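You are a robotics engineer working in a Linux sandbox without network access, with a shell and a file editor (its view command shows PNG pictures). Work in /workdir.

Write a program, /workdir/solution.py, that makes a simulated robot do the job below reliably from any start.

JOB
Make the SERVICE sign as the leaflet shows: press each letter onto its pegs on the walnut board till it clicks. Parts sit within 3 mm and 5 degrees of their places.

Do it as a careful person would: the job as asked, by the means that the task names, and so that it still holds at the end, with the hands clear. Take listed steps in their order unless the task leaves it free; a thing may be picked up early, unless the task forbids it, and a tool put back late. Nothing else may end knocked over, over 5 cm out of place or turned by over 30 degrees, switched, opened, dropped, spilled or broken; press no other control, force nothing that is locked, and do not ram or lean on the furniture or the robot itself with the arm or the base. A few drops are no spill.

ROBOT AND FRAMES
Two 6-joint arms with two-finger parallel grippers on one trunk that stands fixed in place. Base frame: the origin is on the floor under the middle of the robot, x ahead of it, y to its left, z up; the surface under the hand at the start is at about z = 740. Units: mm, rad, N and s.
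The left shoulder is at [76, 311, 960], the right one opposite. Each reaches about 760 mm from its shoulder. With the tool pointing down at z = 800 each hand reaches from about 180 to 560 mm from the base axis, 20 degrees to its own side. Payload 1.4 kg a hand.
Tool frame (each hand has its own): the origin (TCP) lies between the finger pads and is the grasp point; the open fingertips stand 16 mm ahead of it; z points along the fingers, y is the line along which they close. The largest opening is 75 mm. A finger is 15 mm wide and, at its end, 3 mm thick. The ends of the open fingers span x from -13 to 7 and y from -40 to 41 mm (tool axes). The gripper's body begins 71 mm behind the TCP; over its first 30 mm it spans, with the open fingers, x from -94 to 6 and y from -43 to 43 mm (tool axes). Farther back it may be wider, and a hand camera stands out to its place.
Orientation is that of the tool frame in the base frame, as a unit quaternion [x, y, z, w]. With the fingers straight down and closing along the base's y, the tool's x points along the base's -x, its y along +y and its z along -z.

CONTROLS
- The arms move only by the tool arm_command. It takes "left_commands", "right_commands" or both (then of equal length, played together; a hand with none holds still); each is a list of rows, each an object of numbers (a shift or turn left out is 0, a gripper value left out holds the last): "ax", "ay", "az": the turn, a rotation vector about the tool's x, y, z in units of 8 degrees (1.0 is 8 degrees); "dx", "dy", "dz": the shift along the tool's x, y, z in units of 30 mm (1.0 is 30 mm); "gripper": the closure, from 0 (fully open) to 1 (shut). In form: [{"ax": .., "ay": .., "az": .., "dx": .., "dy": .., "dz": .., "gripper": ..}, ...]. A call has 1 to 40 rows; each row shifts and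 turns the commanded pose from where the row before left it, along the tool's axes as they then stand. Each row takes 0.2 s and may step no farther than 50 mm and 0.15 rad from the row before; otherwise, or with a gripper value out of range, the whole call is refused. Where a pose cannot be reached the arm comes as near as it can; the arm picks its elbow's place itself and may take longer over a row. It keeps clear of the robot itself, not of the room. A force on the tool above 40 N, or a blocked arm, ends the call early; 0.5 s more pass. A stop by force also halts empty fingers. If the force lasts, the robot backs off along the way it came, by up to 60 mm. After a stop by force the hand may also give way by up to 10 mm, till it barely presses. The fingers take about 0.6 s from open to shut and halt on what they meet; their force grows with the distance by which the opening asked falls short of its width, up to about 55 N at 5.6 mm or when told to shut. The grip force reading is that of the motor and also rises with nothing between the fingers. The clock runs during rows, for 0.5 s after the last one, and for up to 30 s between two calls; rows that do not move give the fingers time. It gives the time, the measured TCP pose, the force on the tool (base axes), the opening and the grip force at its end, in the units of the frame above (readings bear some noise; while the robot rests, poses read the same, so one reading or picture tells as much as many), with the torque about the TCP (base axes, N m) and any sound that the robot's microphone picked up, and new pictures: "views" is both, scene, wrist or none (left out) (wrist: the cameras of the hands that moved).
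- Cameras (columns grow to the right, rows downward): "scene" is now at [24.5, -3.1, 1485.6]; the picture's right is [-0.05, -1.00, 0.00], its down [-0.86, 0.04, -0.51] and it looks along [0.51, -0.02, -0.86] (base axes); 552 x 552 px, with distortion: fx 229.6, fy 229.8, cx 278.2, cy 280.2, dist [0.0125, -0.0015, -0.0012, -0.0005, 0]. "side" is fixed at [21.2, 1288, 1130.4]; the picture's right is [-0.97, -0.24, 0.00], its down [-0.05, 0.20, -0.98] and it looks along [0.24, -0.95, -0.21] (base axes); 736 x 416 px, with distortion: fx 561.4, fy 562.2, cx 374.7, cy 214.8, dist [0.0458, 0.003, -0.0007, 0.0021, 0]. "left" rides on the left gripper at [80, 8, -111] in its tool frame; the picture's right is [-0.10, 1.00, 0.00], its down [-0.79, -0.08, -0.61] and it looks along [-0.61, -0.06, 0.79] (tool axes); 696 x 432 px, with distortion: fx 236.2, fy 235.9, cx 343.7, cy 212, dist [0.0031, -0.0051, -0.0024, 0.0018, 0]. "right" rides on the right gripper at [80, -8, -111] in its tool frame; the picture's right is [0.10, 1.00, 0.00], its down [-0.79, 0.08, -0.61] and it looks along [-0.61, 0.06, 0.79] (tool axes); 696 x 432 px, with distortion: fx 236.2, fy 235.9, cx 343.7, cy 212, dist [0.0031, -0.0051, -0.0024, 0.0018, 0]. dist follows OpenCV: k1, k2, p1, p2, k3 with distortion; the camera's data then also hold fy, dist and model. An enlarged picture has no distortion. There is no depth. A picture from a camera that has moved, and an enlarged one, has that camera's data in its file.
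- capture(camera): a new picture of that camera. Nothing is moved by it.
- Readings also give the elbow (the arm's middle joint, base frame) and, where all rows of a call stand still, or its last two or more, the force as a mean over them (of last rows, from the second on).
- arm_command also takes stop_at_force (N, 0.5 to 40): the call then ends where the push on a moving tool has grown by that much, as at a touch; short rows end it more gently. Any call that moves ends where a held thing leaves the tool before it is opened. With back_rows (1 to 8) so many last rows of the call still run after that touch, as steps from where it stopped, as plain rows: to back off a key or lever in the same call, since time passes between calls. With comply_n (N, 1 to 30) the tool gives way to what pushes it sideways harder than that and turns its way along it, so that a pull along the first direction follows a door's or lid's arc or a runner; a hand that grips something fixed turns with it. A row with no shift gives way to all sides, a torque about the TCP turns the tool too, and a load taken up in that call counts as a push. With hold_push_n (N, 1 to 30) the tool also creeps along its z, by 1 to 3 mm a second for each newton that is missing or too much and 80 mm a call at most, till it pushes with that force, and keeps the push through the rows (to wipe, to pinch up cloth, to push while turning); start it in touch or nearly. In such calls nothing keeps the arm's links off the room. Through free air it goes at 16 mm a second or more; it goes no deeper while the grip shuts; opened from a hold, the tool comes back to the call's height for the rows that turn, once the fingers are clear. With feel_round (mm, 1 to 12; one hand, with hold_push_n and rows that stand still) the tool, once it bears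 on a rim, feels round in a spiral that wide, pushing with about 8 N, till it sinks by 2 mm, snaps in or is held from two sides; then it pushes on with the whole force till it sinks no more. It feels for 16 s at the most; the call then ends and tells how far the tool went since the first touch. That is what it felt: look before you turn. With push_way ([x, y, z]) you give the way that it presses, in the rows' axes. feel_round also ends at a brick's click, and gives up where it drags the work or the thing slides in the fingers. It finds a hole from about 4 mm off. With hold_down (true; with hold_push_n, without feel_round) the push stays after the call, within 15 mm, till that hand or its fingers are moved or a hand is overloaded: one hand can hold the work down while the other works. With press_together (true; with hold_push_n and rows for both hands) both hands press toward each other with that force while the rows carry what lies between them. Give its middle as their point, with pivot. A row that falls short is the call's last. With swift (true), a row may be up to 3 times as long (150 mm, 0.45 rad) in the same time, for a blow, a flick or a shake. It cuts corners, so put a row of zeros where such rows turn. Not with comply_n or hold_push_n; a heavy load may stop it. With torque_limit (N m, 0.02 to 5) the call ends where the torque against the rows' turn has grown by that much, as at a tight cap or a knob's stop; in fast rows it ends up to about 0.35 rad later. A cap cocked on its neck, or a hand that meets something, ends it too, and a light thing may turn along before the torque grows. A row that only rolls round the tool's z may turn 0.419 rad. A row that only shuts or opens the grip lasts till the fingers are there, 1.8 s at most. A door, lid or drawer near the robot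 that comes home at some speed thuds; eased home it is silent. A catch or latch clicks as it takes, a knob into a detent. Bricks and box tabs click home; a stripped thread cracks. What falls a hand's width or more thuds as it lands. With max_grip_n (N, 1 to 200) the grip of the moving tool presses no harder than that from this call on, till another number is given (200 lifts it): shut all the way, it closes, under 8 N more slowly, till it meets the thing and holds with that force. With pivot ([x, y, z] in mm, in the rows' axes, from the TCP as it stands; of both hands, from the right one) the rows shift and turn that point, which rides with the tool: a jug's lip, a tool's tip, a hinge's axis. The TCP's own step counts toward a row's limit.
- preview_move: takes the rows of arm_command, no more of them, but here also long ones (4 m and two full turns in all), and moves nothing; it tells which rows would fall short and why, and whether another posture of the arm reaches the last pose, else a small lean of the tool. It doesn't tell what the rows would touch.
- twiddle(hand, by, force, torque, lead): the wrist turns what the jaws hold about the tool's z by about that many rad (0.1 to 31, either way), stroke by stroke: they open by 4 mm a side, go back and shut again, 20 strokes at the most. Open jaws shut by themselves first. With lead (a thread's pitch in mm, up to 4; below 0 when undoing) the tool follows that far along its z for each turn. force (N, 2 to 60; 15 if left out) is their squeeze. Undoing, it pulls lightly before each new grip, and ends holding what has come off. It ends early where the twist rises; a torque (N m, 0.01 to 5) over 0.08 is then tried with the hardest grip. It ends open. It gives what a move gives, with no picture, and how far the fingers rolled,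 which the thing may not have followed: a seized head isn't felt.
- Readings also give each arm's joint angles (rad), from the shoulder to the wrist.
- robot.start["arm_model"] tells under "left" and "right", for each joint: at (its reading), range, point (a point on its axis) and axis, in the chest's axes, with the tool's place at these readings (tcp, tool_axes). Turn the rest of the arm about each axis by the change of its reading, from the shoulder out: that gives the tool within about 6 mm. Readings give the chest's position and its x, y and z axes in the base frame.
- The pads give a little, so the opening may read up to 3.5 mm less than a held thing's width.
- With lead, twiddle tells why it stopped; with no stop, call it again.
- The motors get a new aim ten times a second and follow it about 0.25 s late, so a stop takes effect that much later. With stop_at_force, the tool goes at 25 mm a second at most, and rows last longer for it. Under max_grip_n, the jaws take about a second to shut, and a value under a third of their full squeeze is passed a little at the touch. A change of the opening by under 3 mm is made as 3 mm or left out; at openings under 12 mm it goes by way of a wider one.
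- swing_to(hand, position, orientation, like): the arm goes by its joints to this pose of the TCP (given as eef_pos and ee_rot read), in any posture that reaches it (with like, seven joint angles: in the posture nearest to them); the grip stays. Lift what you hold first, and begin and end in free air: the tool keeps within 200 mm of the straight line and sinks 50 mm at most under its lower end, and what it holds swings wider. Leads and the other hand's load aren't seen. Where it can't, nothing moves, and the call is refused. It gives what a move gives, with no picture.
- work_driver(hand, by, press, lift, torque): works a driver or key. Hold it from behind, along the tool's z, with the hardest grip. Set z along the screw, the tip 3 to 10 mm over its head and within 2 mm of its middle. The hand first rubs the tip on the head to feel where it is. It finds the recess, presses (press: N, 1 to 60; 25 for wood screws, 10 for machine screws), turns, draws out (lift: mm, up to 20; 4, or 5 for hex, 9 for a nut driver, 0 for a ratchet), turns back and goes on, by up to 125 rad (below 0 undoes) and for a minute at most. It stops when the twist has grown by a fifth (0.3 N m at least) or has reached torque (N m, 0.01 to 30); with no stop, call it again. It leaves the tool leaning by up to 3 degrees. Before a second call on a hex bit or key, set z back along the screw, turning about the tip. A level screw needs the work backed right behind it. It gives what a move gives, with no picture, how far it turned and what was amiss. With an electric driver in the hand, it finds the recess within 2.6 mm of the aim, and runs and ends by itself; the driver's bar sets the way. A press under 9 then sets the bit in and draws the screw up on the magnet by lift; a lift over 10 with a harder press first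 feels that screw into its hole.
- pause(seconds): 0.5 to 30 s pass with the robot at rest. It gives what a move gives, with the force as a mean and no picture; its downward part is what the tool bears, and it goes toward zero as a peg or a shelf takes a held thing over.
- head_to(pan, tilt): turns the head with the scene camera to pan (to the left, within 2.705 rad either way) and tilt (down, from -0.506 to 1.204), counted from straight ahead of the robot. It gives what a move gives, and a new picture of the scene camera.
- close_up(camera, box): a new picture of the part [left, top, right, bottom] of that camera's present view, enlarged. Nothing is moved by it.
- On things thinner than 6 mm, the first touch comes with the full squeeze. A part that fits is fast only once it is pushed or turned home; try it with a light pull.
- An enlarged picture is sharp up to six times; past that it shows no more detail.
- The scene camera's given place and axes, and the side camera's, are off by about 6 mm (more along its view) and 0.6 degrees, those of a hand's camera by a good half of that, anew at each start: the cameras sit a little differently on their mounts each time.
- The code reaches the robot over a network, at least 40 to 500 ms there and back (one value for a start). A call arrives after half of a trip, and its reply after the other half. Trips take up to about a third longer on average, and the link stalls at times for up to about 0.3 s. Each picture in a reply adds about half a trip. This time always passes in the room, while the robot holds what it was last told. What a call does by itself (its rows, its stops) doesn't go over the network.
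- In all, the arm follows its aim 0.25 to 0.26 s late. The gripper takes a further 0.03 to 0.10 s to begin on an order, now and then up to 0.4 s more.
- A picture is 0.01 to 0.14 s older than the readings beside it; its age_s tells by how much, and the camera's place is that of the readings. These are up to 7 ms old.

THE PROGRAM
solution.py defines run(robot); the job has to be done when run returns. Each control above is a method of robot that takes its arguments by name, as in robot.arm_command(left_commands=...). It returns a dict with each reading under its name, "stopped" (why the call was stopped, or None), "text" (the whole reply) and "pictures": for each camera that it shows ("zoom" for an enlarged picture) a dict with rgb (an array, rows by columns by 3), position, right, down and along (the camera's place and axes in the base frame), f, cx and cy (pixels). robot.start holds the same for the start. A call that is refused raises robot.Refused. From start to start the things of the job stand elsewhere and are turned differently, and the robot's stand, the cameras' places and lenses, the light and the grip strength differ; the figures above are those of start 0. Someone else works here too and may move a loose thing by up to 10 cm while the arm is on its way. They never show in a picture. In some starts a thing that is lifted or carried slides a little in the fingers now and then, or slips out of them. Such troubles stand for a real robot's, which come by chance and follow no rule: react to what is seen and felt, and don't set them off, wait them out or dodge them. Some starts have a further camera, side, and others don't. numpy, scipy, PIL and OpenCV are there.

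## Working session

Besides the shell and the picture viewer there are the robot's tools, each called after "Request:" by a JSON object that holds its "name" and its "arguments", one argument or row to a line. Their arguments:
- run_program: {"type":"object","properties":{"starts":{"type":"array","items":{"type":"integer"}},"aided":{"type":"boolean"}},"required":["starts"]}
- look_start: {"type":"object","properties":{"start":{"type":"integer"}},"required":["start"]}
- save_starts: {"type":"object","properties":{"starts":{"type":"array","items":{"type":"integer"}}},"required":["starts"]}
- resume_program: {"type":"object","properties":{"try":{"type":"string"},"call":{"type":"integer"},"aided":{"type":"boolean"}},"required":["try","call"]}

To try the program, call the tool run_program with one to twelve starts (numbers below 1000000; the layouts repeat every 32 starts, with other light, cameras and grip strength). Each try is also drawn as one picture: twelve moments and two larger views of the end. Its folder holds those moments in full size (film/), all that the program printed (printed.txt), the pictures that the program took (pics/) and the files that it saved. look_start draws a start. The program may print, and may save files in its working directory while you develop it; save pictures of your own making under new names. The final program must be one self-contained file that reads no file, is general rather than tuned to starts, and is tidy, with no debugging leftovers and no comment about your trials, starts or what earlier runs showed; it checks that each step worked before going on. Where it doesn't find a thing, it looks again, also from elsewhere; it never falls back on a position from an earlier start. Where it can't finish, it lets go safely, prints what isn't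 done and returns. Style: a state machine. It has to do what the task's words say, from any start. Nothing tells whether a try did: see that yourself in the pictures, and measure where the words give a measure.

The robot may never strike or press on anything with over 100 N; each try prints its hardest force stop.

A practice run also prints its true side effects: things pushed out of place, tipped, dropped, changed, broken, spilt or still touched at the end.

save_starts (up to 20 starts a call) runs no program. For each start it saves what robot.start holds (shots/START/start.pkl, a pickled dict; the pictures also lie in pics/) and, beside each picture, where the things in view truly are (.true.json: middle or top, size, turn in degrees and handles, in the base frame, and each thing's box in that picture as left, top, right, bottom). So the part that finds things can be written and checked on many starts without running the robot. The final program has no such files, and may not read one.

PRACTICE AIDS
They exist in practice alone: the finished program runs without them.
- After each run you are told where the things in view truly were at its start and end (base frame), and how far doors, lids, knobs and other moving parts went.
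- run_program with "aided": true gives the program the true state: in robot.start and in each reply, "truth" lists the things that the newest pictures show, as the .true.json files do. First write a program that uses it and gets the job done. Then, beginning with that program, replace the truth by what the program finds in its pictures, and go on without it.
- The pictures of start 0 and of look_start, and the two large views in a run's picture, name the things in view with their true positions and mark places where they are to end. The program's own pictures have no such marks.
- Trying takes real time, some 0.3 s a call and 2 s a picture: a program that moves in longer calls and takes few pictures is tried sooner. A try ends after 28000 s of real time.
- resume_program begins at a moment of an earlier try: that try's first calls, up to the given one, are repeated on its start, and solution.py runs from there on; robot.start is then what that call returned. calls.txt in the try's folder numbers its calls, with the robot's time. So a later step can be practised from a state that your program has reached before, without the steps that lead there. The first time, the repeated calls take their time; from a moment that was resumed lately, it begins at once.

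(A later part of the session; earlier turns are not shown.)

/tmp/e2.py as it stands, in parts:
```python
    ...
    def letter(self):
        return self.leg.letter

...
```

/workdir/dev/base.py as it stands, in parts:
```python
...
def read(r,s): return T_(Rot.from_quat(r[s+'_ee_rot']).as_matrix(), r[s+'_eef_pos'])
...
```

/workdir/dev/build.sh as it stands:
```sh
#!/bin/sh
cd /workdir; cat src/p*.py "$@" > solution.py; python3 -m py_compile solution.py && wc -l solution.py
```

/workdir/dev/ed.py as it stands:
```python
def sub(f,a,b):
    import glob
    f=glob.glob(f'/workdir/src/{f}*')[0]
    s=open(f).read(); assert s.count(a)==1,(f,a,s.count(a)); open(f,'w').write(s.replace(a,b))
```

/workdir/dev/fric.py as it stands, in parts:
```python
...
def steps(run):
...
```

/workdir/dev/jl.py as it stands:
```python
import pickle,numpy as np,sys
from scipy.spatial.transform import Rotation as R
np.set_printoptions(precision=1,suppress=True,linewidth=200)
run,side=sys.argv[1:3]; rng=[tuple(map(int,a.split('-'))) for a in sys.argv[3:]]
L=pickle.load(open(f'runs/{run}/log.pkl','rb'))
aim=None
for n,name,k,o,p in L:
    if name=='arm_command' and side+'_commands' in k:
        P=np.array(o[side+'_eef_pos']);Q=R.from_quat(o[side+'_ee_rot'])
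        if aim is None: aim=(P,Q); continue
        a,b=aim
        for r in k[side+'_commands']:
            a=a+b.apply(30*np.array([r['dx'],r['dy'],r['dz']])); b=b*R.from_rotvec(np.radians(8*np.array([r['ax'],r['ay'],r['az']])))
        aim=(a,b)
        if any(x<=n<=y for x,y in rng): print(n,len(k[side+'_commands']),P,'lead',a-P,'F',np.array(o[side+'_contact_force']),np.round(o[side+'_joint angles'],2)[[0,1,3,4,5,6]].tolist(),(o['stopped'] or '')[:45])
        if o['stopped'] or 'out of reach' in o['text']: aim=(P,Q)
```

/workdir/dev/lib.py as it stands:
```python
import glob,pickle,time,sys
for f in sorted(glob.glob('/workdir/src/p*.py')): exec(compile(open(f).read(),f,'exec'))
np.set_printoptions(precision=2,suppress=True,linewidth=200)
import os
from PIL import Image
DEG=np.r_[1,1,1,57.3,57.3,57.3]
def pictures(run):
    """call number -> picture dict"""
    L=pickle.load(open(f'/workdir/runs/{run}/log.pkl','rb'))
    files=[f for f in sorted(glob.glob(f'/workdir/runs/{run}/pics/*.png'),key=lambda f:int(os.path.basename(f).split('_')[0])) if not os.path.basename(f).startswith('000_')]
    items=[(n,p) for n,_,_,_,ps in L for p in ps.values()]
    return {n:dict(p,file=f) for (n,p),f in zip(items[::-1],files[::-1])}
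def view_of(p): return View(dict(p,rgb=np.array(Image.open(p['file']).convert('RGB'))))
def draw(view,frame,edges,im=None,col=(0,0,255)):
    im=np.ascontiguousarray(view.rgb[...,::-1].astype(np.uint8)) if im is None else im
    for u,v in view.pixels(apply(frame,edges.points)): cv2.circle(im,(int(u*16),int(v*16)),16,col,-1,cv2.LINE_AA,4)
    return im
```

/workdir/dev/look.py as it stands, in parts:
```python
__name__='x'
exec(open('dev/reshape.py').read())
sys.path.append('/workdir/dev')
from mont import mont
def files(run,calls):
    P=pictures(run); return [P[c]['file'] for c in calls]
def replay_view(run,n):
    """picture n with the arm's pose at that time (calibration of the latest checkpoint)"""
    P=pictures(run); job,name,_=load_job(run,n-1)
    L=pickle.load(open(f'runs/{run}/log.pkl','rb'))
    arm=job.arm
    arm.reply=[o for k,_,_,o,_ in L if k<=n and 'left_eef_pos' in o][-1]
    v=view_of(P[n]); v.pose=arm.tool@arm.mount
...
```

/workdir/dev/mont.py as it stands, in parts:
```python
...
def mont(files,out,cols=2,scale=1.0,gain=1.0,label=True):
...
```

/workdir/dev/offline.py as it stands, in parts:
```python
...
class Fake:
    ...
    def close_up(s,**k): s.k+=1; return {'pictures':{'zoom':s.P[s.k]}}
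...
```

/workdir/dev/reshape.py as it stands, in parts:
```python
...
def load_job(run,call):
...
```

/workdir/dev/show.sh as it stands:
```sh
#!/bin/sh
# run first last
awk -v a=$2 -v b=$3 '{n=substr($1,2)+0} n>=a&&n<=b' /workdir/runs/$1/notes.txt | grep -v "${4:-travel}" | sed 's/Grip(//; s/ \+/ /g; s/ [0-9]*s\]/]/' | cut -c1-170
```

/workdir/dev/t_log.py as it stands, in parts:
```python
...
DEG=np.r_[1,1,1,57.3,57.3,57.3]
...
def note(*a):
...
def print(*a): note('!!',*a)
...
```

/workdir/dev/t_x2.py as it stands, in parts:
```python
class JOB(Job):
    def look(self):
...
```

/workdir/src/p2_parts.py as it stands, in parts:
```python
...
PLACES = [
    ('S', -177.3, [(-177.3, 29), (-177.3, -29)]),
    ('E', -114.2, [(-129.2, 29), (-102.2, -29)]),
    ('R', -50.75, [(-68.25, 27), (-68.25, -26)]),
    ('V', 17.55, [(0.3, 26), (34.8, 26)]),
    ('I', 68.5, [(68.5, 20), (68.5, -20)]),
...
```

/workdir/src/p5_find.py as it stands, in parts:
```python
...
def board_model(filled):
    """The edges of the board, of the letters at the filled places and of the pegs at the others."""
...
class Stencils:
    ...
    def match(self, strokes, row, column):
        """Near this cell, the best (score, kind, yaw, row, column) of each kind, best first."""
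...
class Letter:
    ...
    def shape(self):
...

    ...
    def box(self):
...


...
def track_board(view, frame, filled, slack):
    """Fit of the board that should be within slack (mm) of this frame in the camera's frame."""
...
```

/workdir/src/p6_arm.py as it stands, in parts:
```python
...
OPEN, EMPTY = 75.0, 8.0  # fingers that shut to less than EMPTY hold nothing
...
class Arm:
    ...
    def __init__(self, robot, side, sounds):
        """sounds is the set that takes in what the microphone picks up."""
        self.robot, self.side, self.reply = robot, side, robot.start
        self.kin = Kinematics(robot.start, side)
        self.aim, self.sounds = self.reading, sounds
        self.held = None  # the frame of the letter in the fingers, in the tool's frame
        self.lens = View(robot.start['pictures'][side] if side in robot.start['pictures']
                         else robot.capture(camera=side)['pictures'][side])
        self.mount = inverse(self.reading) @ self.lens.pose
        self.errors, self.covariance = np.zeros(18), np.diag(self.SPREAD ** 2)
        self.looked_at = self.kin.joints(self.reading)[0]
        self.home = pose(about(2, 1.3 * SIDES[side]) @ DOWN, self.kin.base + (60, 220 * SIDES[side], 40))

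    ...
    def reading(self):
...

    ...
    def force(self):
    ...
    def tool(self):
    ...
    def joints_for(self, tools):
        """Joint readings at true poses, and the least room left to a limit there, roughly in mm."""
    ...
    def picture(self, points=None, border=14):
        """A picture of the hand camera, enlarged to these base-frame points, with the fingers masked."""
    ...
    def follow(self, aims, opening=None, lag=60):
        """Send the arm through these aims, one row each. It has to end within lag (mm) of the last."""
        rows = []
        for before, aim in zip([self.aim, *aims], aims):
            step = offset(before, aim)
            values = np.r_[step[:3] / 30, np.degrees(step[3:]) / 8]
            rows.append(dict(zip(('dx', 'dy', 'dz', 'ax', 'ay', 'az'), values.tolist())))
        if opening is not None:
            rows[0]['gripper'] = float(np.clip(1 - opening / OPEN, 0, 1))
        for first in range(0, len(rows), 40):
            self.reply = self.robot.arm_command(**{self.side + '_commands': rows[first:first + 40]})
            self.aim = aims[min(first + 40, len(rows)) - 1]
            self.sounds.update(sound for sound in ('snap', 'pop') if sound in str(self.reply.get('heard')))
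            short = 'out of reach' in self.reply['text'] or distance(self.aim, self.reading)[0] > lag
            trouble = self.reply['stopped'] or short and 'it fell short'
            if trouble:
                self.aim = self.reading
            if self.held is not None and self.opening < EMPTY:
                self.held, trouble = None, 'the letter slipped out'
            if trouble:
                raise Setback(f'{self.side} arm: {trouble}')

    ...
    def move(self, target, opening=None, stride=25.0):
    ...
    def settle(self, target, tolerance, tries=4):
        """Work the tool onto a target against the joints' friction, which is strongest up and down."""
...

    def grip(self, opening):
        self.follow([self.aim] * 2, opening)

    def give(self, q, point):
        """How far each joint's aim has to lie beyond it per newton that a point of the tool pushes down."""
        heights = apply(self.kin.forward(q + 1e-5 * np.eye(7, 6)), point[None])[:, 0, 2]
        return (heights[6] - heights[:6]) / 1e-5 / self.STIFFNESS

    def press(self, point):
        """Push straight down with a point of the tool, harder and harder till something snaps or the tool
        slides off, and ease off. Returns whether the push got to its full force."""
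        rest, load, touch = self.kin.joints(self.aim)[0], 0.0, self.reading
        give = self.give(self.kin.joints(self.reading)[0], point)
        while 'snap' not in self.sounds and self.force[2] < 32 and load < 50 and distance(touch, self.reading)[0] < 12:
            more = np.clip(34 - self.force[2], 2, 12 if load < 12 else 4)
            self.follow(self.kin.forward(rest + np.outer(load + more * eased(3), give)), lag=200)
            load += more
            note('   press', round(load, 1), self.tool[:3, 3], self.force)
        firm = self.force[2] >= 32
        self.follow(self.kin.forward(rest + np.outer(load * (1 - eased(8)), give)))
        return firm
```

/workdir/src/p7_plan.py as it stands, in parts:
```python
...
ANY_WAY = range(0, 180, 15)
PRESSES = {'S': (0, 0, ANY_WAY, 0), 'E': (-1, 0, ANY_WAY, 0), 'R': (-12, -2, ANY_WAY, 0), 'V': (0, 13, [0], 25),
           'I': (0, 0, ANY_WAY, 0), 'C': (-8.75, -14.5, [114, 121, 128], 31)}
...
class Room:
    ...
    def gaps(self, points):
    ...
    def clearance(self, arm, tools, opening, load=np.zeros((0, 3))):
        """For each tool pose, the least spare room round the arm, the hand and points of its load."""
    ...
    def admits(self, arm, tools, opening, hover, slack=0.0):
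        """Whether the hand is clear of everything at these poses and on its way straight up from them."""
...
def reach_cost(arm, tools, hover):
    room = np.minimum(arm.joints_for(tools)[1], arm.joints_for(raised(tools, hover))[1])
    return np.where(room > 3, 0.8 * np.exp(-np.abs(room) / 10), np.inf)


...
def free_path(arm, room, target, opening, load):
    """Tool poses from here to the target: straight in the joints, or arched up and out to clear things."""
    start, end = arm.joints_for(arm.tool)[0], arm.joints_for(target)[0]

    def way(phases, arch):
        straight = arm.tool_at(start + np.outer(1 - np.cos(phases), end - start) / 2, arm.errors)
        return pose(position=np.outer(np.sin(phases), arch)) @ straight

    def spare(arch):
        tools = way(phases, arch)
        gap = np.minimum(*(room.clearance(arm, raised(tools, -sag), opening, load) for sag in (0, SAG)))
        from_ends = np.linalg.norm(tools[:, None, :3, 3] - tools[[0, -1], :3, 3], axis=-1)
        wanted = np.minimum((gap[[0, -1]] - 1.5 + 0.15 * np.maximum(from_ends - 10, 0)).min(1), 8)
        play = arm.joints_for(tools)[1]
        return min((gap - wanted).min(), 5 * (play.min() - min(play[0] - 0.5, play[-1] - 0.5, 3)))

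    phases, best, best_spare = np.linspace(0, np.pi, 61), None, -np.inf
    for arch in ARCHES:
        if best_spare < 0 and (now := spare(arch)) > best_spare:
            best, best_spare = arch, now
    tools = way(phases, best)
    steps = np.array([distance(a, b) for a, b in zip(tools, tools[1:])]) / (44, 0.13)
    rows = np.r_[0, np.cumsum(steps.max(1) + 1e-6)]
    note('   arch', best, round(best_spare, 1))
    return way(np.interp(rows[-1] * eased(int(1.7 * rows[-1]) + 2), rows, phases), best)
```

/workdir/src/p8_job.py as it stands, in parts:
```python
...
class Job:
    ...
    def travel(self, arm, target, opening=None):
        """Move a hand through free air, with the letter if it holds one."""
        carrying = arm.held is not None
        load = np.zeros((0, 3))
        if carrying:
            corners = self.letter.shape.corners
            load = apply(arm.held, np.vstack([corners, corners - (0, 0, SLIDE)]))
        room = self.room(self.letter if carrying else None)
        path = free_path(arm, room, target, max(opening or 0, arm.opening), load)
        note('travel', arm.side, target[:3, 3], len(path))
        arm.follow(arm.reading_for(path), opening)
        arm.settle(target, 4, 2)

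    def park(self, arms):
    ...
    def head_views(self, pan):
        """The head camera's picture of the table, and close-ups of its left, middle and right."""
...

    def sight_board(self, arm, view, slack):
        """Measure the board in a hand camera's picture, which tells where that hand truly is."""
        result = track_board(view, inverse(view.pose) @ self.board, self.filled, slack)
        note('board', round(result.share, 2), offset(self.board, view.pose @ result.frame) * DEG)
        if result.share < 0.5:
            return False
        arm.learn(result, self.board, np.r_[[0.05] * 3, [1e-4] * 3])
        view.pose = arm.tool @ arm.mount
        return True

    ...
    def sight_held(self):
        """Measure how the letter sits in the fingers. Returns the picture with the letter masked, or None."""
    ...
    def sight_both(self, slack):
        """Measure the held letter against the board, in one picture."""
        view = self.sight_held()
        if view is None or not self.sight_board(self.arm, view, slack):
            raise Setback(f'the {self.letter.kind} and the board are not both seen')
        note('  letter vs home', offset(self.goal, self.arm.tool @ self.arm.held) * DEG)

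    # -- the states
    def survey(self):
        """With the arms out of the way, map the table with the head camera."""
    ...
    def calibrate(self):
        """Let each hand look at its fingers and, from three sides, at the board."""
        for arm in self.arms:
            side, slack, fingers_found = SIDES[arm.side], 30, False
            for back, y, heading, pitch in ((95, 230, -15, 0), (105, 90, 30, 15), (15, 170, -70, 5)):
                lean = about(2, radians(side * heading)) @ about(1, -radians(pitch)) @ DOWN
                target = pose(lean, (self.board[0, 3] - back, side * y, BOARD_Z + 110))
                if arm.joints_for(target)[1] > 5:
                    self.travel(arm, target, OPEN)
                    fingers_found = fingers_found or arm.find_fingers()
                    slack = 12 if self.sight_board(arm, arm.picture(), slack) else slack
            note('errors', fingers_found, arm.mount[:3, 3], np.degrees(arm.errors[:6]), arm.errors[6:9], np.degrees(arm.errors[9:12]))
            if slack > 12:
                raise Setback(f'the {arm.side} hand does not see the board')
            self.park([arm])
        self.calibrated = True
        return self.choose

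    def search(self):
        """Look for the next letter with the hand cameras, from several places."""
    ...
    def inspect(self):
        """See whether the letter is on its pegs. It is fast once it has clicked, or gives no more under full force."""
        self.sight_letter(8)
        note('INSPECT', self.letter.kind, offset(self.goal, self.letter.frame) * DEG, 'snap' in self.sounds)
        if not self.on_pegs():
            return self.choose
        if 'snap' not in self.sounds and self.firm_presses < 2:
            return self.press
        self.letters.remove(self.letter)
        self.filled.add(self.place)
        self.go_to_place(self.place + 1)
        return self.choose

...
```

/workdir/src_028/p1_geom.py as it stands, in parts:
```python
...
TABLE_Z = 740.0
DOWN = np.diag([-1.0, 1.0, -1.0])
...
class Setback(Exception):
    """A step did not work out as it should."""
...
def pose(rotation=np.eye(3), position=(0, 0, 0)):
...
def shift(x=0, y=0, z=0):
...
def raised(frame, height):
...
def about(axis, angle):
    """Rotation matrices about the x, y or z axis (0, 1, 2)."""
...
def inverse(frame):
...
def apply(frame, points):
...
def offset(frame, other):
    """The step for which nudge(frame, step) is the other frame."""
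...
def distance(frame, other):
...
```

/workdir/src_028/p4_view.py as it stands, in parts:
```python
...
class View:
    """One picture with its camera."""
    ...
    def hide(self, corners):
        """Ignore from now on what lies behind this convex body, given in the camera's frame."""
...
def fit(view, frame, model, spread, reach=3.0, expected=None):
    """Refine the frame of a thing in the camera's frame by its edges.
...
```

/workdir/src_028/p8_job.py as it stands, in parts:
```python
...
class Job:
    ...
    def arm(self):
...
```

```bash
cd /workdir; dev/show.sh 029_start69 466 490 "board\|arch"|cut -c1-130; dev/show.sh 029_start81 440 454 "board\|arch"|cut -c1-130; dev/show.sh 029_start78 150 163 "arch"|cut -c1-130; python3 - <<'E'
import glob,re,numpy as np
np.set_printoptions(precision=1,suppress=True,linewidth=200)
R={}
for d in sorted(glob.glob('/workdir/runs/029_*')):
    seq=[];kind=None;snap=False
    for l in open(d+'/notes.txt'):
        if 'came loose' in l: break
        m=re.search(r'INSPECT (\w)',l)
        if m: kind=m[1]
        m=re.match(r'\[(\d+) \d+s\]\s+press ([\d.]+) \[(.*?)\] \[(.*?)\]',l)
        if m: seq.append(float(m[4].split()[2]))
        elif seq and '>>' not in l: R.setdefault(kind,[]).append(max(seq)); seq=[]
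for k,v in R.items(): print(k,np.sort(v))
E
```

```text
[466] sink [-0.11 -0.49 10.3 ] [-1.2 1.2 0.8]
[467] sink [-0.01 -0.09 9.17] [-0.8 0.5 1.2]
[468] sink [-0.75 -0.01 4.3 ] [0.3 0. 0.2]
[469] sink [-0.35 -0.72 2.91] [-0.7 0.4 0.8]
[470] sink [0.85 0.07 0.05] [-0.4 -0.3 -0.2]
[471] shut 71.0 58.3 [-1.3 0.27 0.55 -0.24 -0.06 0.03]
[473] travel right [ 308.01 -274.79 814.94] 14
[475] held 0.78 0.81 [-3.84 -1.08 -1.6 0.15 0.99 -0.65]
[477] sink [ 0.7 0.65 15.12] [-2. -0.6 5. ]
[478] sink [ 1. 1.06 15.31] [-1.8 -0.1 4.5]
[478] !! set_down: the E does not get down to the table
[479] travel right [ 310. -384.81 814.94] 39
[481] held 0.35 0.16 [ 0.78 -0.06 3.8 -0.65 0.6 0.63]
[481] held 0.74 0.86 [ 4.2 0.9 -12.98 -0.85 -0.47 0.85]
[483] sink [ 1.53 -0.13 11.81] [0.5 0.2 0. ]
[484] sink [-0.19 -1.21 8.1 ] [-1.1 -0.2 0.4]
[485] sink [ 0.41 -0.98 5.41] [-1. 0.5 -0.4]
[486] sink [-0.19 -0.37 2.81] [ 0.4 -0.2 1. ]
[487] sink [-0.09 -0.26 2.81] [-0.2 0.5 3.5]
[488] sink [-0.09 -0.26 2.81] [-0.1 0.7 2.6]
[490] PLAN E [ 309.9 -390.27 759. ] 2.13 right x=-2, y=0, degrees=0, width=40, style='snug', gap=9.0) False 0 (array([ 310., -390.
[490] travel right [ 307.03 -392.28 814. ] 23
[440] travel right [ 431.83 -173.49 809.55] 14
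[442] letter C 1.0 0.85 [ 0.68 0.37 -1.52 -0.05 0.09 -0.05]
[442] INSPECT C [ 0.03 -0.07 -0.45 0.49 0.14 -0.98] True
[442] PLAN E [ 603.46 -150.62 759. ] 4.0 right x=0, y=0, degrees=90, width=72, style='tight', gap=9.0) True 28 (array([ 550., -390
[442] travel right [ 598.29 -150.16 814.94] 8
[444] letter E 0.92 0.9 [-0.78 -1.65 1.2 -0.1 0.67 0.09]
[447] letter E 0.92 0.91 [-0.45 -1.23 -0.1 -0.19 0.34 0.09]
[449] sink [-0.05 1.36 20.02] [ 0. -0.7 0.1]
[450] sink [ 0.65 1.26 18.74] [-0.1 0.4 0.1]
[451] sink [ 0.65 1.34 17.62] [2.9 0.9 2.3]
[452] sink [ 0.87 -0.29 17.19] [-0.2 -0.3 2.3]
[453] sink [ 0.78 -0.29 16.96] [-1.5 -0.8 2.1]
[454] sink [ 0.79 -0.69 16.32] [-4.7 -0.6 2.8]
[454] !! grasp: the fingers do not get down beside the E
[150] letter E 0.99 0.91 [-0.57 0.71 -0.19 0.01 0.05 0.21]
[151] sink [-3.17 2.11 16.96] [-0.1 0.4 0. ]
[152] sink [ 2.64 -2.56 13.94] [-0.6 0. 0.9]
[153] sink [ 0.14 -1.04 9.41] [0.5 0.4 0.2]
[154] sink [ 1.25 -0.01 5.38] [ 0.1 0.1 -0.2]
[155] sink [-0.87 1.02 -0.2 ] [0.3 0.4 0.8]
[156] shut 39.4 51.5 [ 1.02 0.93 0.12 -0.06 0.21 -0.11]
[158] travel left [481.71 38.66 817.6 ] 9
[160] held 0.97 0.61 [ 0.16 -0.27 0.09 -0.08 -0.14 0.01]
[160] board 0.91 [ -7.34 -12.19 -11.41 -2.4 1.37 0.12]
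[160] letter vs home [ 8.98 10.06 50.87 2.84 -1.92 -0.53]
[163] held 1.0 0.55 [-0. -0.18 0.21 -0.07 0.02 -0.01]
[163] board 0.19 [ 6.48 -8.72 6.74 1.9 0.67 2.61]
[163] !! insert: the E and the board are not both seen
S [17.3 18.5 18.5 18.8 18.9 18.9 19.  19.  19.4 19.4 20.  21.4]
E [14.2 15.  15.1 16.3 17.  17.2 17.9 18.1 18.1 18.2 18.2 18.5 19.1 19.1 19.4 19.4 19.5 19.9 19.9 20.3 20.5 20.7 20.8 21.5]
R [18.  18.1 18.6 20.1 21.4 21.5 21.9 22.  22.3 22.3 25.  26.2]
V [17.7 17.9 18.7 19.1 21.1 21.3 21.9 22.2 22.3 22.5 23.3 23.8]
I [11.  13.1 13.1 13.5 14.3 14.9 15.  15.6 15.6 17.3 17.4 18.6]
C [16.1 16.6 17.2 17.6 18.5 18.6 18.9 19.2 19.7 19.9 20.  20.1]
```

```bash
cd /workdir; dev/show.sh 029_start78 112 180 "arch\|sink\|travel"|cut -c1-130; python3 - <<'E'
exec(open('dev/look.py').read())
mont(files('029_start78',[160,163]),'view/a.png',2,0.8)
E
python3 dev/jl.py 029_start78 left 156-164
```

```text
[112] >> stopped in row 4 (left hand): the held thing left the tool; the commanded pose is now the measured one ['stopped in row 4
[112] !! grasp: left arm: stopped in row 4 (left hand): the held thing left the tool; the commanded pose is now the measured one
[113] !! set_down: left arm: the letter slipped out
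[118] survey [485.29 -77.58 760.7 ] [('C', [370.0, -9.0, 759.0]), ('lying I', [486.0, 394.0, 754.0]), ('R', [286.0, -456.0, 759.0]
[118] PLAN E [ 337.44 -265.98 759. ] 2.43 right x=-2, y=0, degrees=0, width=40, style='snug', gap=9.0) False 0 (array([310., 120.]
[120] letter E 1.0 0.89 [ 1.24 2.01 -0.71 -0.52 0.38 0.38]
[122] letter E 0.99 0.9 [-0.19 0.69 -0. -0.18 0.27 -0.03]
[128] shut 39.4 51.8 [-0.57 -0.18 -0.59 0.17 -0.29 0.13]
[132] held 0.94 0.67 [ 0.05 0.14 0.06 0.02 0.13 -0.24]
[144] PLAN E [309.25 120.97 759. ] 1.21 left x=-2, y=0, degrees=0, width=40, style='snug', gap=9.0) True 10 None
[148] letter E 1.0 0.89 [ 2.21 4.62 -0.29 -0.03 -0.13 -0.34]
[150] letter E 0.99 0.91 [-0.57 0.71 -0.19 0.01 0.05 0.21]
[156] shut 39.4 51.5 [ 1.02 0.93 0.12 -0.06 0.21 -0.11]
[160] held 0.97 0.61 [ 0.16 -0.27 0.09 -0.08 -0.14 0.01]
[160] board 0.91 [ -7.34 -12.19 -11.41 -2.4 1.37 0.12]
[160] letter vs home [ 8.98 10.06 50.87 2.84 -1.92 -0.53]
[163] held 1.0 0.55 [-0. -0.18 0.21 -0.07 0.02 -0.01]
[163] board 0.19 [ 6.48 -8.72 6.74 1.9 0.67 2.61]
[163] !! insert: the E and the board are not both seen
[166] held 0.97 0.71 [-0.13 0.28 -0.29 0.17 0.18 0.18]
[172] PLAN E [340.02 119.53 759. ] 1.17 left x=-2, y=0, degrees=0, width=40, style='snug', gap=9.0) True 10 None
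[174] letter E 1.0 0.91 [ 0.59 0.84 5.77 2.24 -0.79 0.11]
[177] letter E 0.98 0.9 [-0.23 -0.84 0.29 0.15 -0.12 0.18]
156 2 [310.3 137.  756.3] lead [-1.   0.9 -0.1] F [ 1.  -1.1  2.2] [0.58, 0.53, 2.12, 0.4, 1.63, 0.22] 
157 4 [306.9 138.7 808.1] lead [ 3.2 -1.9  3. ] F [ 0.   0.  -1.2] [0.58, 0.39, 2.07, 0.61, 1.63, 0.22] 
158 2 [309.7 136.4 810.6] lead [ 3.8 -1.7  3.2] F [ 1.   0.7 -0.5] [0.58, 0.39, 2.06, 0.61, 1.63, 0.22] 
159 9 [483.8  51.5 820.1] lead [-0.9  3.  -5. ] F [-2.4  0.7 -0.4] [0.52, 1.12, 0.72, 1.22, 1.68, 0.54] 
161 7 [471.6  61.4 783. ] lead [ 0.4  2.4 -2.6] F [-3.9  2.2  0. ] [0.52, 1.16, 0.81, 1.16, 1.68, 0.55] 
162 1 [472.8  61.4 783.4] lead [ 0.7  1.6 -2. ] F [-3.6  1.8 -0.3] [0.52, 1.18, 0.78, 1.18, 1.68, 0.55] 
164 4 [470.9  62.6 797. ] lead [2.5 0.4 6. ] F [-2.4  0.8 -1.1] [0.52, 1.17, 0.75, 1.24, 1.68, 0.55] 
```

View /workdir/view/a.png

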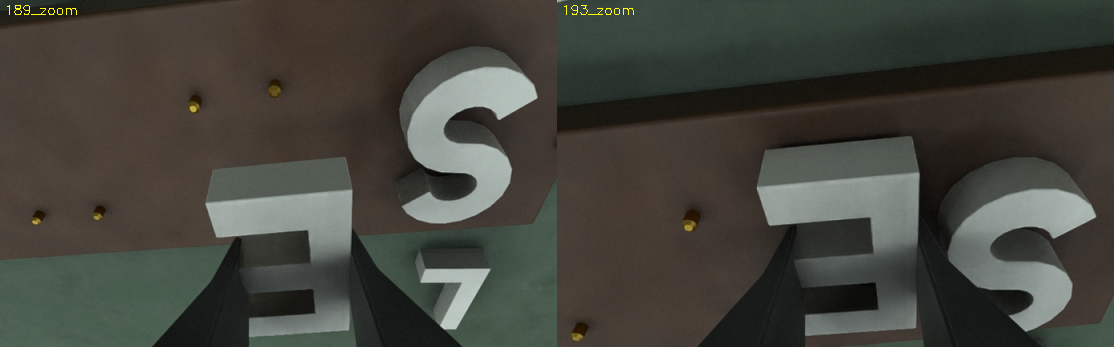

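```bash
cd /workdir; cat > dev/surp.py <<'E'
import glob,re,numpy as np,sys
np.set_printoptions(precision=1,suppress=True,linewidth=200)
A=[]
for d in sorted(sum((glob.glob(f'/workdir/runs/{a}*') for a in sys.argv[1:]),[])):
    L=[l for l in open(d+'/notes.txt') if '>>' not in l]; prev=None
    for i,l in enumerate(L):
        if 'PLAN' in l: prev=None; k=0
        m=re.match(r'\[(\d+) \d+s\] board ([\d.]+) \[(.*?)\]',l)
        if m and 'held' in L[i-1]:
            v=np.array(m[3].split(),float); k+=1
            if k==2: A.append((d[-11:],int(m[1]),prev,v))
            prev=v
a=np.array([x[2] for x in A]); b=np.array([x[3] for x in A])
print(len(A),np.percentile(np.linalg.norm(a[:,:3],axis=1),[50,90,99,100]),np.percentile(np.linalg.norm(b[:,:3],axis=1),[50,90,99,100]),[round(np.corrcoef(a[:,k],b[:,k])[0,1],2) for k in range(6)])
for x in A:
    if np.linalg.norm(x[3][:3])>5: print(*x)
E
python3 dev/surp.py 024 025 026 028; python3 dev/surp.py 029
```

```text
262 [1.9 3.4 5.2 6.1] [0.8 1.9 2.9 3.7] [np.float64(-0.36), np.float64(-0.33), np.float64(-0.05), np.float64(0.0), np.float64(0.22), np.float64(-0.51)]
85 [ 1.9  4.  11.4 18.2] [ 0.8  1.8  4.5 12.8] [np.float64(-0.62), np.float64(0.57), np.float64(-0.6), np.float64(-0.5), np.float64(0.4), np.float64(-0.07)]
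029_start78 163 [ -7.3 -12.2 -11.4  -2.4   1.4   0.1] [ 6.5 -8.7  6.7  1.9  0.7  2.6]
```

```bash
cd /workdir; python3 - <<'E'
exec(open('dev/lib.py').read())
A=[]
for d in sorted(glob.glob('runs/02[69]_*')):
    L=pickle.load(open(d+'/log.pkl','rb')); last=None; rel={'left':[],'right':[]}
    for n,name,k,o,p in L:
        if 'left_eef_pos' in o: last=o
        if name in('close_up','capture') and k['camera']!='scene':
            s=k['camera']; pic=list(p.values())[0]
            T=pose(Rotation.from_quat(last[s+'_ee_rot']).as_matrix(),last[s+'_eef_pos'])
            rel[s].append((n,apply(inverse(T),np.array(pic['position'])[None])[0],last[s+'_joint angles'][3],pic.get('age_s')))
    for s,r in rel.items():
        m=np.median([x[1] for x in r],0)
        for n,v,q,age in r: A.append((d[5:],n,s,np.linalg.norm(v-m),q,age,v-m))
x=np.array([a[3] for a in A]); print(len(x),np.percentile(x,[50,90,99,99.9]))
for a in A:
    if a[3]>2.5: print(a)
print(pic.keys(), o.keys())
E
```

```text
1531 [0.47 1.03 1.76 2.63]
('026_start91', 345, 'right', np.float64(3.0454310815262975), 0.574, 0.032, array([-0.01, -0.3 ,  3.03]))
('029_start94', 150, 'left', np.float64(2.821071595565021), 0.599, 0.047, array([-1.73,  1.35, -1.77]))
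dict_keys(['position', 'right', 'down', 'along', 'f', 'cx', 'cy', 'age_s']) dict_keys(['stopped', 'text', '3.87 times; it has an f, cx and cy of its own'])
```

```bash
cd /workdir; cat > /tmp/a.py <<'E'
exec(open('dev/look.py').read())
ims=[]
for n in (160,163):
    job,v=replay_view('029_start78',n)
    job0=load_job('029_start78',157)[0]; arm=job0.arm; arm.reply=job.arm.reply; v.pose=arm.tool@arm.mount
    v.hide(apply(inverse(arm.mount)@job.arm.held,job.letter.shape.corners))
    F=inverse(v.pose)@job.board
    r=track_board(v,F,job.filled,10); print(r.share,offset(F,r.frame)*DEG)
    r2=fit(v,F,board_model(job.filled),np.r_[[10]*3,[.03]*3],5); print(r2.share,offset(F,r2.frame)*DEG)
    im=np.ascontiguousarray(np.clip(v.rgb[...,::-1]*1.3,0,255).astype(np.uint8))
    for G,c in((F,(0,0,255)),(r.frame,(0,255,0))): draw(v,G,board_model(job.filled)(inverse(G)[:3,3]),im,c)
    ims.append(im)
cv2.imwrite('view/a.png',np.hstack(ims))
E
python3 /tmp/a.py
```

```text
0.9144144144144144 [ -7.41 -12.28 -11.57  -2.4    1.41   0.12]
0.04819277108433735 [ 3.64 -5.02  1.35  0.42  1.36  0.12]
0.8597560975609756 [ 0.    1.71  1.64  0.05 -0.12  0.01]
0.8597560975609756 [ 0.    1.71  1.64  0.05 -0.12  0.01]
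```

View /workdir/view/a.png

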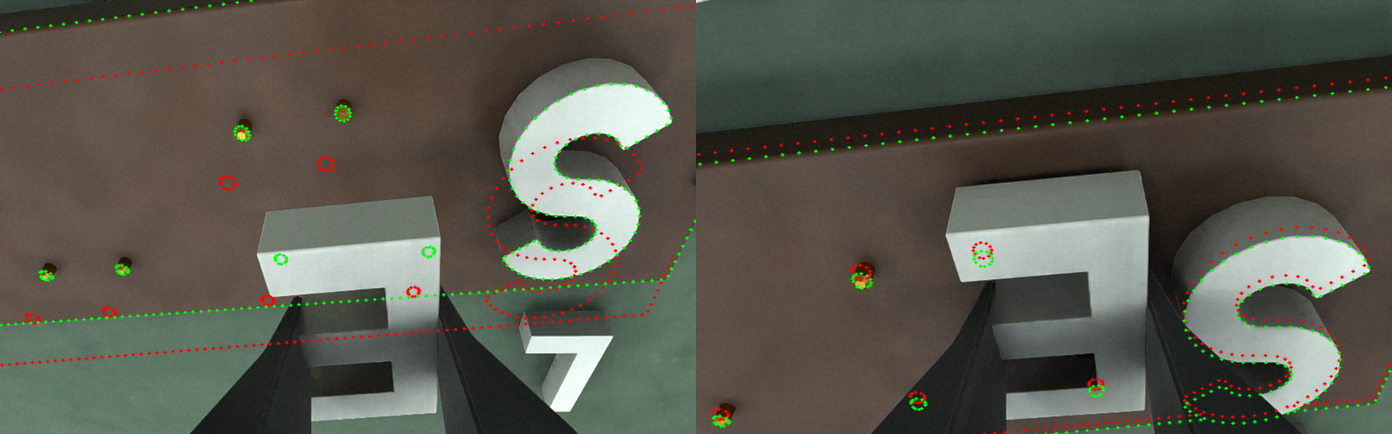

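```bash
cd /workdir; cat > /tmp/e4.py <<'E'
exec(open('/workdir/dev/ed.py').read())
sub('p7',"'R': (-12, -2, ANY_WAY, 0)","'R': (-15, -3, ANY_WAY, 0)")
sub('p7',"np.where(room > 3, 0.8 * np.exp(-np.abs(room) / 10), np.inf)","np.where(room > 3, 0.8 * np.exp(-np.abs(room) / 10) + 8 * np.exp(-np.abs(room) / 3), np.inf)")
sub('p7','''    rows = np.r_[0, np.cumsum(steps.max(1) + 1e-6)]
''','''    turns = np.abs(np.diff(arm.joints_for(tools)[0][:, :3], axis=0)) / 0.13
    rows = np.r_[0, np.cumsum(np.c_[steps, turns].max(1) + 1e-6)]
''')
sub('p6','''        """Push straight down with a point of the tool, harder and harder till something snaps or the tool
        slides off, and ease off. Returns whether the push got to its full force."""''','''        """Push straight down with a point of the tool, harder and harder till something snaps or the arm
        gives way, and ease off. Returns whether the push got to its full force."""''')
sub('p6',"self.force[2] < 32 and load < 50 and distance(touch, self.reading)[0] < 12:","self.force[2] < 30 and load < 44 and distance(touch, self.reading)[0] < 9:")
sub('p6',"np.clip(34 - self.force[2], 2, 12 if load < 12 else 4)","np.clip(28 - self.force[2], 2, 12 if load < 12 else 4)")
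sub('p6',"firm = self.force[2] >= 32","firm = self.force[2] > 25")
sub('p8',"self.firm_presses < 2","self.firm_presses < 3")
sub('p8','''    def sight_board(self, arm, view, slack):
        """Measure the board in a hand camera's picture, which tells where that hand truly is."""
''','''    def sight_board(self, arm, view, slack, most=np.inf):
        """Measure the board in a hand camera's picture, which tells where that hand truly is.
        A hand that seems more than most (mm) off its readings may still be swinging."""
''')
sub('p8',"""        if result.share < 0.5:
            return False
        arm.learn""","""        if result.share < 0.5 or distance(view.pose, self.board @ inverse(result.frame))[0] > most:
            return False
        arm.learn""")
sub('p8','''        view = self.sight_held()
        if view is None or not self.sight_board(self.arm, view, slack):
            raise Setback(f'the {self.letter.kind} and the board are not both seen')
        note('  letter vs home', offset(self.goal, self.arm.tool @ self.arm.held) * DEG)
''','''        for slack, most in ((slack, slack), (16, np.inf)):
            view = self.sight_held()
            if view is not None and self.sight_board(self.arm, view, slack, most):
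                note('  letter vs home', offset(self.goal, self.arm.tool @ self.arm.held) * DEG)
                return
            self.arm.wait(1.5)
        raise Setback(f'the {self.letter.kind} and the board are not both seen')
''')
sub('p6','''    def grip(self, opening):
        self.follow([self.aim] * 2, opening)
''','''    def grip(self, opening):
        self.follow([self.aim] * 2, opening)

    def wait(self, seconds):
        self.follow([self.aim] * int(seconds / 0.2))

    def anchor(self):
        """After a stop the aim is known only roughly; in free air, set it to a known pose again."""
        aim = self.reading
        self.reply = self.robot.swing_to(hand=self.side, position=aim[:3, 3].tolist(),
                                         orientation=Rotation.from_matrix(aim[:3, :3]).as_quat().tolist(),
                                         like=list(self.reply[self.side + '_joint angles']))
        self.aim = self.reading if self.reply['stopped'] else aim
''')
E
python3 /tmp/e4.py; cat > dev/t_z1.py <<'E'
class JOB(Job):
    def first(self):
        self.survey()
        arm=self.arms[0]
        def lead(tag): note(tag,(arm.aim-arm.reading)[:3,3],arm.reading[:3,3],arm.reply['t'],arm.opening)
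        for target in (pose(about(2,-0.3)@about(1,-0.3)@DOWN,(400,250,860)),pose(about(2,0.3)@about(1,-0.6)@DOWN,(560,300,840)),arm.home):
            self.travel(arm,target,40); lead('there')
            arm.aim=shift(15,0,15)@arm.aim; arm.wait(0.4); lead('fake mismatch')
            try: arm.anchor()
            except self.robot.Refused as e: note('REFUSED',e)
            lead('anchored'); note(arm.reply['text'][-200:].replace('\n','|'))
            arm.wait(0.4); lead('waited')
            arm.move(raised(arm.tool,20)); lead('moved')
        return None
E
dev/build.sh dev/t_log.py dev/t_z1.py
```

```text
1805 solution.py
```

Request:
{"name": "run_program", "arguments": {
  "starts": [94]
}}

```text
start 94: the program ran to its end; ended at 37 s after 21 calls; force stops 0; side effects: none; picture: runs/030_start94/film.png
truly, at the start (base frame, mm): letter s middle [317.0, 78.0, 749.0], turned 167.0 degrees; letter e middle [590.0, 265.0, 749.0], turned -148.0 degrees; letter r middle [645.0, -336.0, 749.0], turned -73.0 degrees; letter v middle [587.0, -456.0, 749.0], turned -167.0 degrees; letter i middle [570.0, 365.0, 747.0], turned -18.0 degrees; letter c middle [439.0, 373.0, 749.0], turned -29.0 degrees; letter e middle [490.0, -425.0, 749.0], turned 91.0 degrees; letter f middle [462.0, -342.0, 749.0], turned -96.0 degrees
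truly, at the end (base frame, mm): letter s middle [317.0, 78.0, 749.0], turned 167.0 degrees; letter e middle [590.0, 265.0, 749.0], turned -148.0 degrees; letter r middle [645.0, -336.0, 749.0], turned -73.0 degrees; letter v middle [587.0, -456.0, 749.0], turned -167.0 degrees; letter i middle [570.0, 365.0, 747.0], turned -18.0 degrees; letter c middle [439.0, 373.0, 749.0], turned -29.0 degrees; letter e middle [490.0, -425.0, 749.0], turned 91.0 degrees
placed 0
```

```bash
cd /workdir; dev/show.sh 030_start94 7 100 "arch"
```

```text
[7] there [-0.4 -1.2 -2.1] [400.4 251.2 862.1] 16.9 40.0
[8] fake mismatch [14.7 -1.2 12.9] [400.3 251.2 862.1] 17.9 40.0
[9] anchored [-0.3 -1.1 -0.5] [400.6 252.3 862.6] 18.7 40.0
[9] 0.0, 1.747, 1.391, 1.569, -0.012]|right_elbow: [65.9, -320.0, 1223.9]|chest position: [0.0, -0.1, 960.0]|chest axes: [[1.0, 0.0, 0.0], [0.0, 1.0, 0.0], [0.0, 0.0, 1.0
[10] waited [-0.1 -0.5 -0.4] [400.4 251.7 862.5] 19.7 40.0
[11] moved [ 0.4 -0.51 3.2 ] [399.9 251.7 878.9] 20.7 40.0
[11] travel left [560. 300. 840.] 10
[12] there [3.2 1.2 0. ] [556.8 298.8 840. ] 23.4 40.0
[13] fake mismatch [18.2 1.2 14.9] [556.8 298.8 840.1] 24.4 40.0
[14] anchored [-0.4 0.6 0. ] [557.2 298.2 840.1] 25.2 40.0
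[14] 0.0, 1.747, 1.391, 1.569, -0.012]|right_elbow: [65.9, -320.0, 1223.9]|chest position: [0.0, -0.1, 960.0]|chest axes: [[1.0, 0.0, 0.0], [0.0, 1.0, 0.0], [0.0, 0.0, 1.
[15] waited [-0.3 0.6 0.1] [557.1 298.2 840. ] 26.2 40.0
[16] moved [1.44 0.67 4.6 ] [555.4 298.1 855.5] 27.2 40.0
[16] travel left [ 120. 519.9 1000. ] 24
[17] there [-0.5 -0.6 1.4] [120.5 520.5 998.6] 32.7 40.0
[18] fake mismatch [14.5 -0.7 16.3] [120.5 520.6 998.7] 33.8 40.0
[19] anchored [-0.1 -0.1 0.1] [120.6 520.7 998.6] 34.7 40.0
[19] 0.0, 1.747, 1.391, 1.569, -0.012]|right_elbow: [65.9, -320.0, 1223.9]|chest position: [0.0, -0.1, 960.0]|chest axes: [[1.0, 0.0, 0.0], [0.0, 1.0, 0.0], [0.0, 0.0, 1.
[20] waited [-0.1 -0.1 0.1] [120.6 520.7 998.6] 35.7 40.0
[21] moved [-0.4 0.7 1.2] [ 120.9 519.9 1017.5] 36.7 40.0
[21] END placed 0
```

```bash
cd /workdir; cat > /tmp/e5.py <<'E'
exec(open('/workdir/dev/ed.py').read())
sub('p6',"""        self.held = None  # the frame""","""        self.adrift = False  # whether the aim is known only roughly, as after a stop
        self.held = None  # the frame""")
sub('p6',"""            if trouble:
                self.aim = self.reading
""","""            if trouble:
                self.aim, self.adrift = self.reading, True
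""")
sub('p6','''        """After a stop the aim is known only roughly; in free air, set it to a known pose again."""
        aim = self.reading
''','''        """In free air, set the aim to a known pose again."""
        aim, self.adrift = self.reading, False
''')
sub('p8','''        carrying = arm.held is not None
''','''        if arm.adrift:
            arm.anchor()
        carrying = arm.held is not None
''')
sub('p8','''        for arm in self.arms:
            rise = TABLE_Z + 75''','''        for arm in self.arms:
            if arm.held is not None:
                arm.wait(0.6)
            rise = TABLE_Z + 75''')
E
python3 /tmp/e5.py; cat > dev/t_drop.py <<'E'
class JOB(Job):
    """drop letters in odd ways, then look at them"""
    ORDER=[0,1,2,3,5]; LOOK=True; GO_ON=False; MODES=['stand','stand','flip','flip','lean','lean','board']
    def __init__(s,robot):
        super().__init__(robot); s.todo=list(s.ORDER); s.rng=np.random.default_rng(int(robot.start['left_eef_pos'][0]*10)); s.dropped=[]; s.dropping=True
    def choose(s):
        if not s.dropping: return super().choose()
        s.letters=[l for l in s.letters if not any(np.linalg.norm((l.middle-d[2])[:2])<70 for d in s.dropped)]
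        while s.todo and not any(l.name==PLACES[s.todo[0]][0] for l in s.letters): s.todo.pop(0)
        if not s.todo: return s.look_all
        s.place=s.todo[0]
        return super().choose()
    def room(s,without=None):
        r=super().room(without)
        if s.dropping and s.dropped:
            r.backs=np.concatenate([r.backs,[shift(*-d[2]) for d in s.dropped]]); r.halves=np.concatenate([r.halves,[(45,45,55)]*len(s.dropped)])
        return r
    def align(s): return s.drop if s.dropping else super().align()
    def set_down(s): return s.drop if s.dropping else super().set_down()
    def drop(s):
        arm,rng=s.arm,s.rng; mode=s.MODES[rng.integers(len(s.MODES))]; room=s.room(s.letter); sh=s.letter.shape
        for k in range(6000):
            if k==3000: mode='stand'
            if mode=='lean': p=apply(s.board,np.array([[rng.uniform(-200,200),rng.choice([-1,1])*rng.uniform(66,80),0]]))[0]; tilt=rng.uniform(0,0.3)
            elif mode=='board': p=apply(s.board,np.array([[rng.uniform(-200,200),rng.uniform(-40,40),0]]))[0]; tilt=rng.uniform(0,1.6)
            else:
                p=s.spots[rng.integers(len(s.spots))]+(0,0,TABLE_Z); tilt=rng.uniform(1.45,1.65) if mode=='stand' else rng.uniform(1.95,2.3)
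                if room.gaps(p+(0,0,15))<75 or abs(p[1])>450 or p[0]>560: continue
            if any(np.linalg.norm((p-d[2])[:2])<110 for d in s.dropped) or any(np.linalg.norm((p-l.middle)[:2])<90 for l in s.letters if l is not s.letter): continue
            F=pose(about(2,rng.uniform(0,6.3))@about(0,tilt)@about(2,rng.integers(4)*np.pi/2+rng.normal()*0.15),p)@shift(z=9.5)
            F=raised(F,p[2]+8-apply(F,sh.corners)[:,2].min()+(6 if mode in('lean','board') else -4))
            T=F@inverse(arm.held)
            for up in (0,8,16,25):
                if arm.joints_for(np.array([raised(T,up),raised(T,up+70)]))[1].min()>12 and room.admits(arm,raised(T,up),OPEN,70): break
            else: continue
            T=raised(T,up); break
        else: raise Setback('no drop')
        note('DROP',s.letter.kind,mode,p,round(np.degrees(tilt)),up)
        s.travel(arm,raised(T,70)); arm.move(T,stride=12); arm.settle(T,2)
        arm.held=None; arm.grip(min(OPEN,arm.opening+30)); arm.wait(1); arm.move(raised(T,70)@shift(z=-10),stride=12)
        s.dropped.append((s.letter.kind,mode,np.r_[p[:2],TABLE_Z])); s.todo.pop(0); s.letters.remove(s.letter); s.visits.clear()
        return s.choose
    def look_all(s):
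        s.park(s.arms); s.place=0
        if s.GO_ON: s.dropping=False; return s.survey
        rec=[]
        def keep(tag,v): rec.append((tag,dict(rgb=v.rgb.astype(np.uint8),f=v.focal[0],fy=v.focal[1],cx=v.centre[0],cy=v.centre[1],dist=v.lens,right=v.pose[:3,0],down=v.pose[:3,1],along=v.pose[:3,2],position=v.pose[:3,3]),v.hidden>0))
        views=s.head_views(0.0)
        for v in views: v.pose=v.pose@s.head_mount; keep('head',v)
        for i,(kind,mode,p) in enumerate(s.dropped):
            cube=p+(np.array(list(np.ndindex(2,2,2)))*(150,150,70)-(75,75,0))
            v=View(s.robot.close_up(camera='scene',box=views[0].box(apply(inverse(views[0].pose),cube),2))['pictures']['zoom']); v.pose=v.pose@s.head_mount; keep(('zoom',i),v)
            arm=s.arms[0 if p[1]>0 else 1]; n=0
            s.park([a for a in s.arms if a is not arm])
            for k in range(300):
                T=pose(about(2,s.rng.uniform(0,6.3))@about(1,-s.rng.uniform(0,0.7))@DOWN,p+(0,0,115))@shift(-15,0,0)
                if arm.joints_for(T)[1]>12 and s.room().clearance(arm,T,OPEN)>5:
                    s.travel(arm,T,OPEN); keep(('hand',i),arm.picture(cube,0)); n+=1
                    if n==2: break
        s.park(s.arms)
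        pickle.dump((s.board,s.leaflet,s.dropped,rec),open('drops.pkl','wb'))
E
dev/build.sh dev/t_log.py dev/t_drop.py
```

```text
1857 solution.py
```

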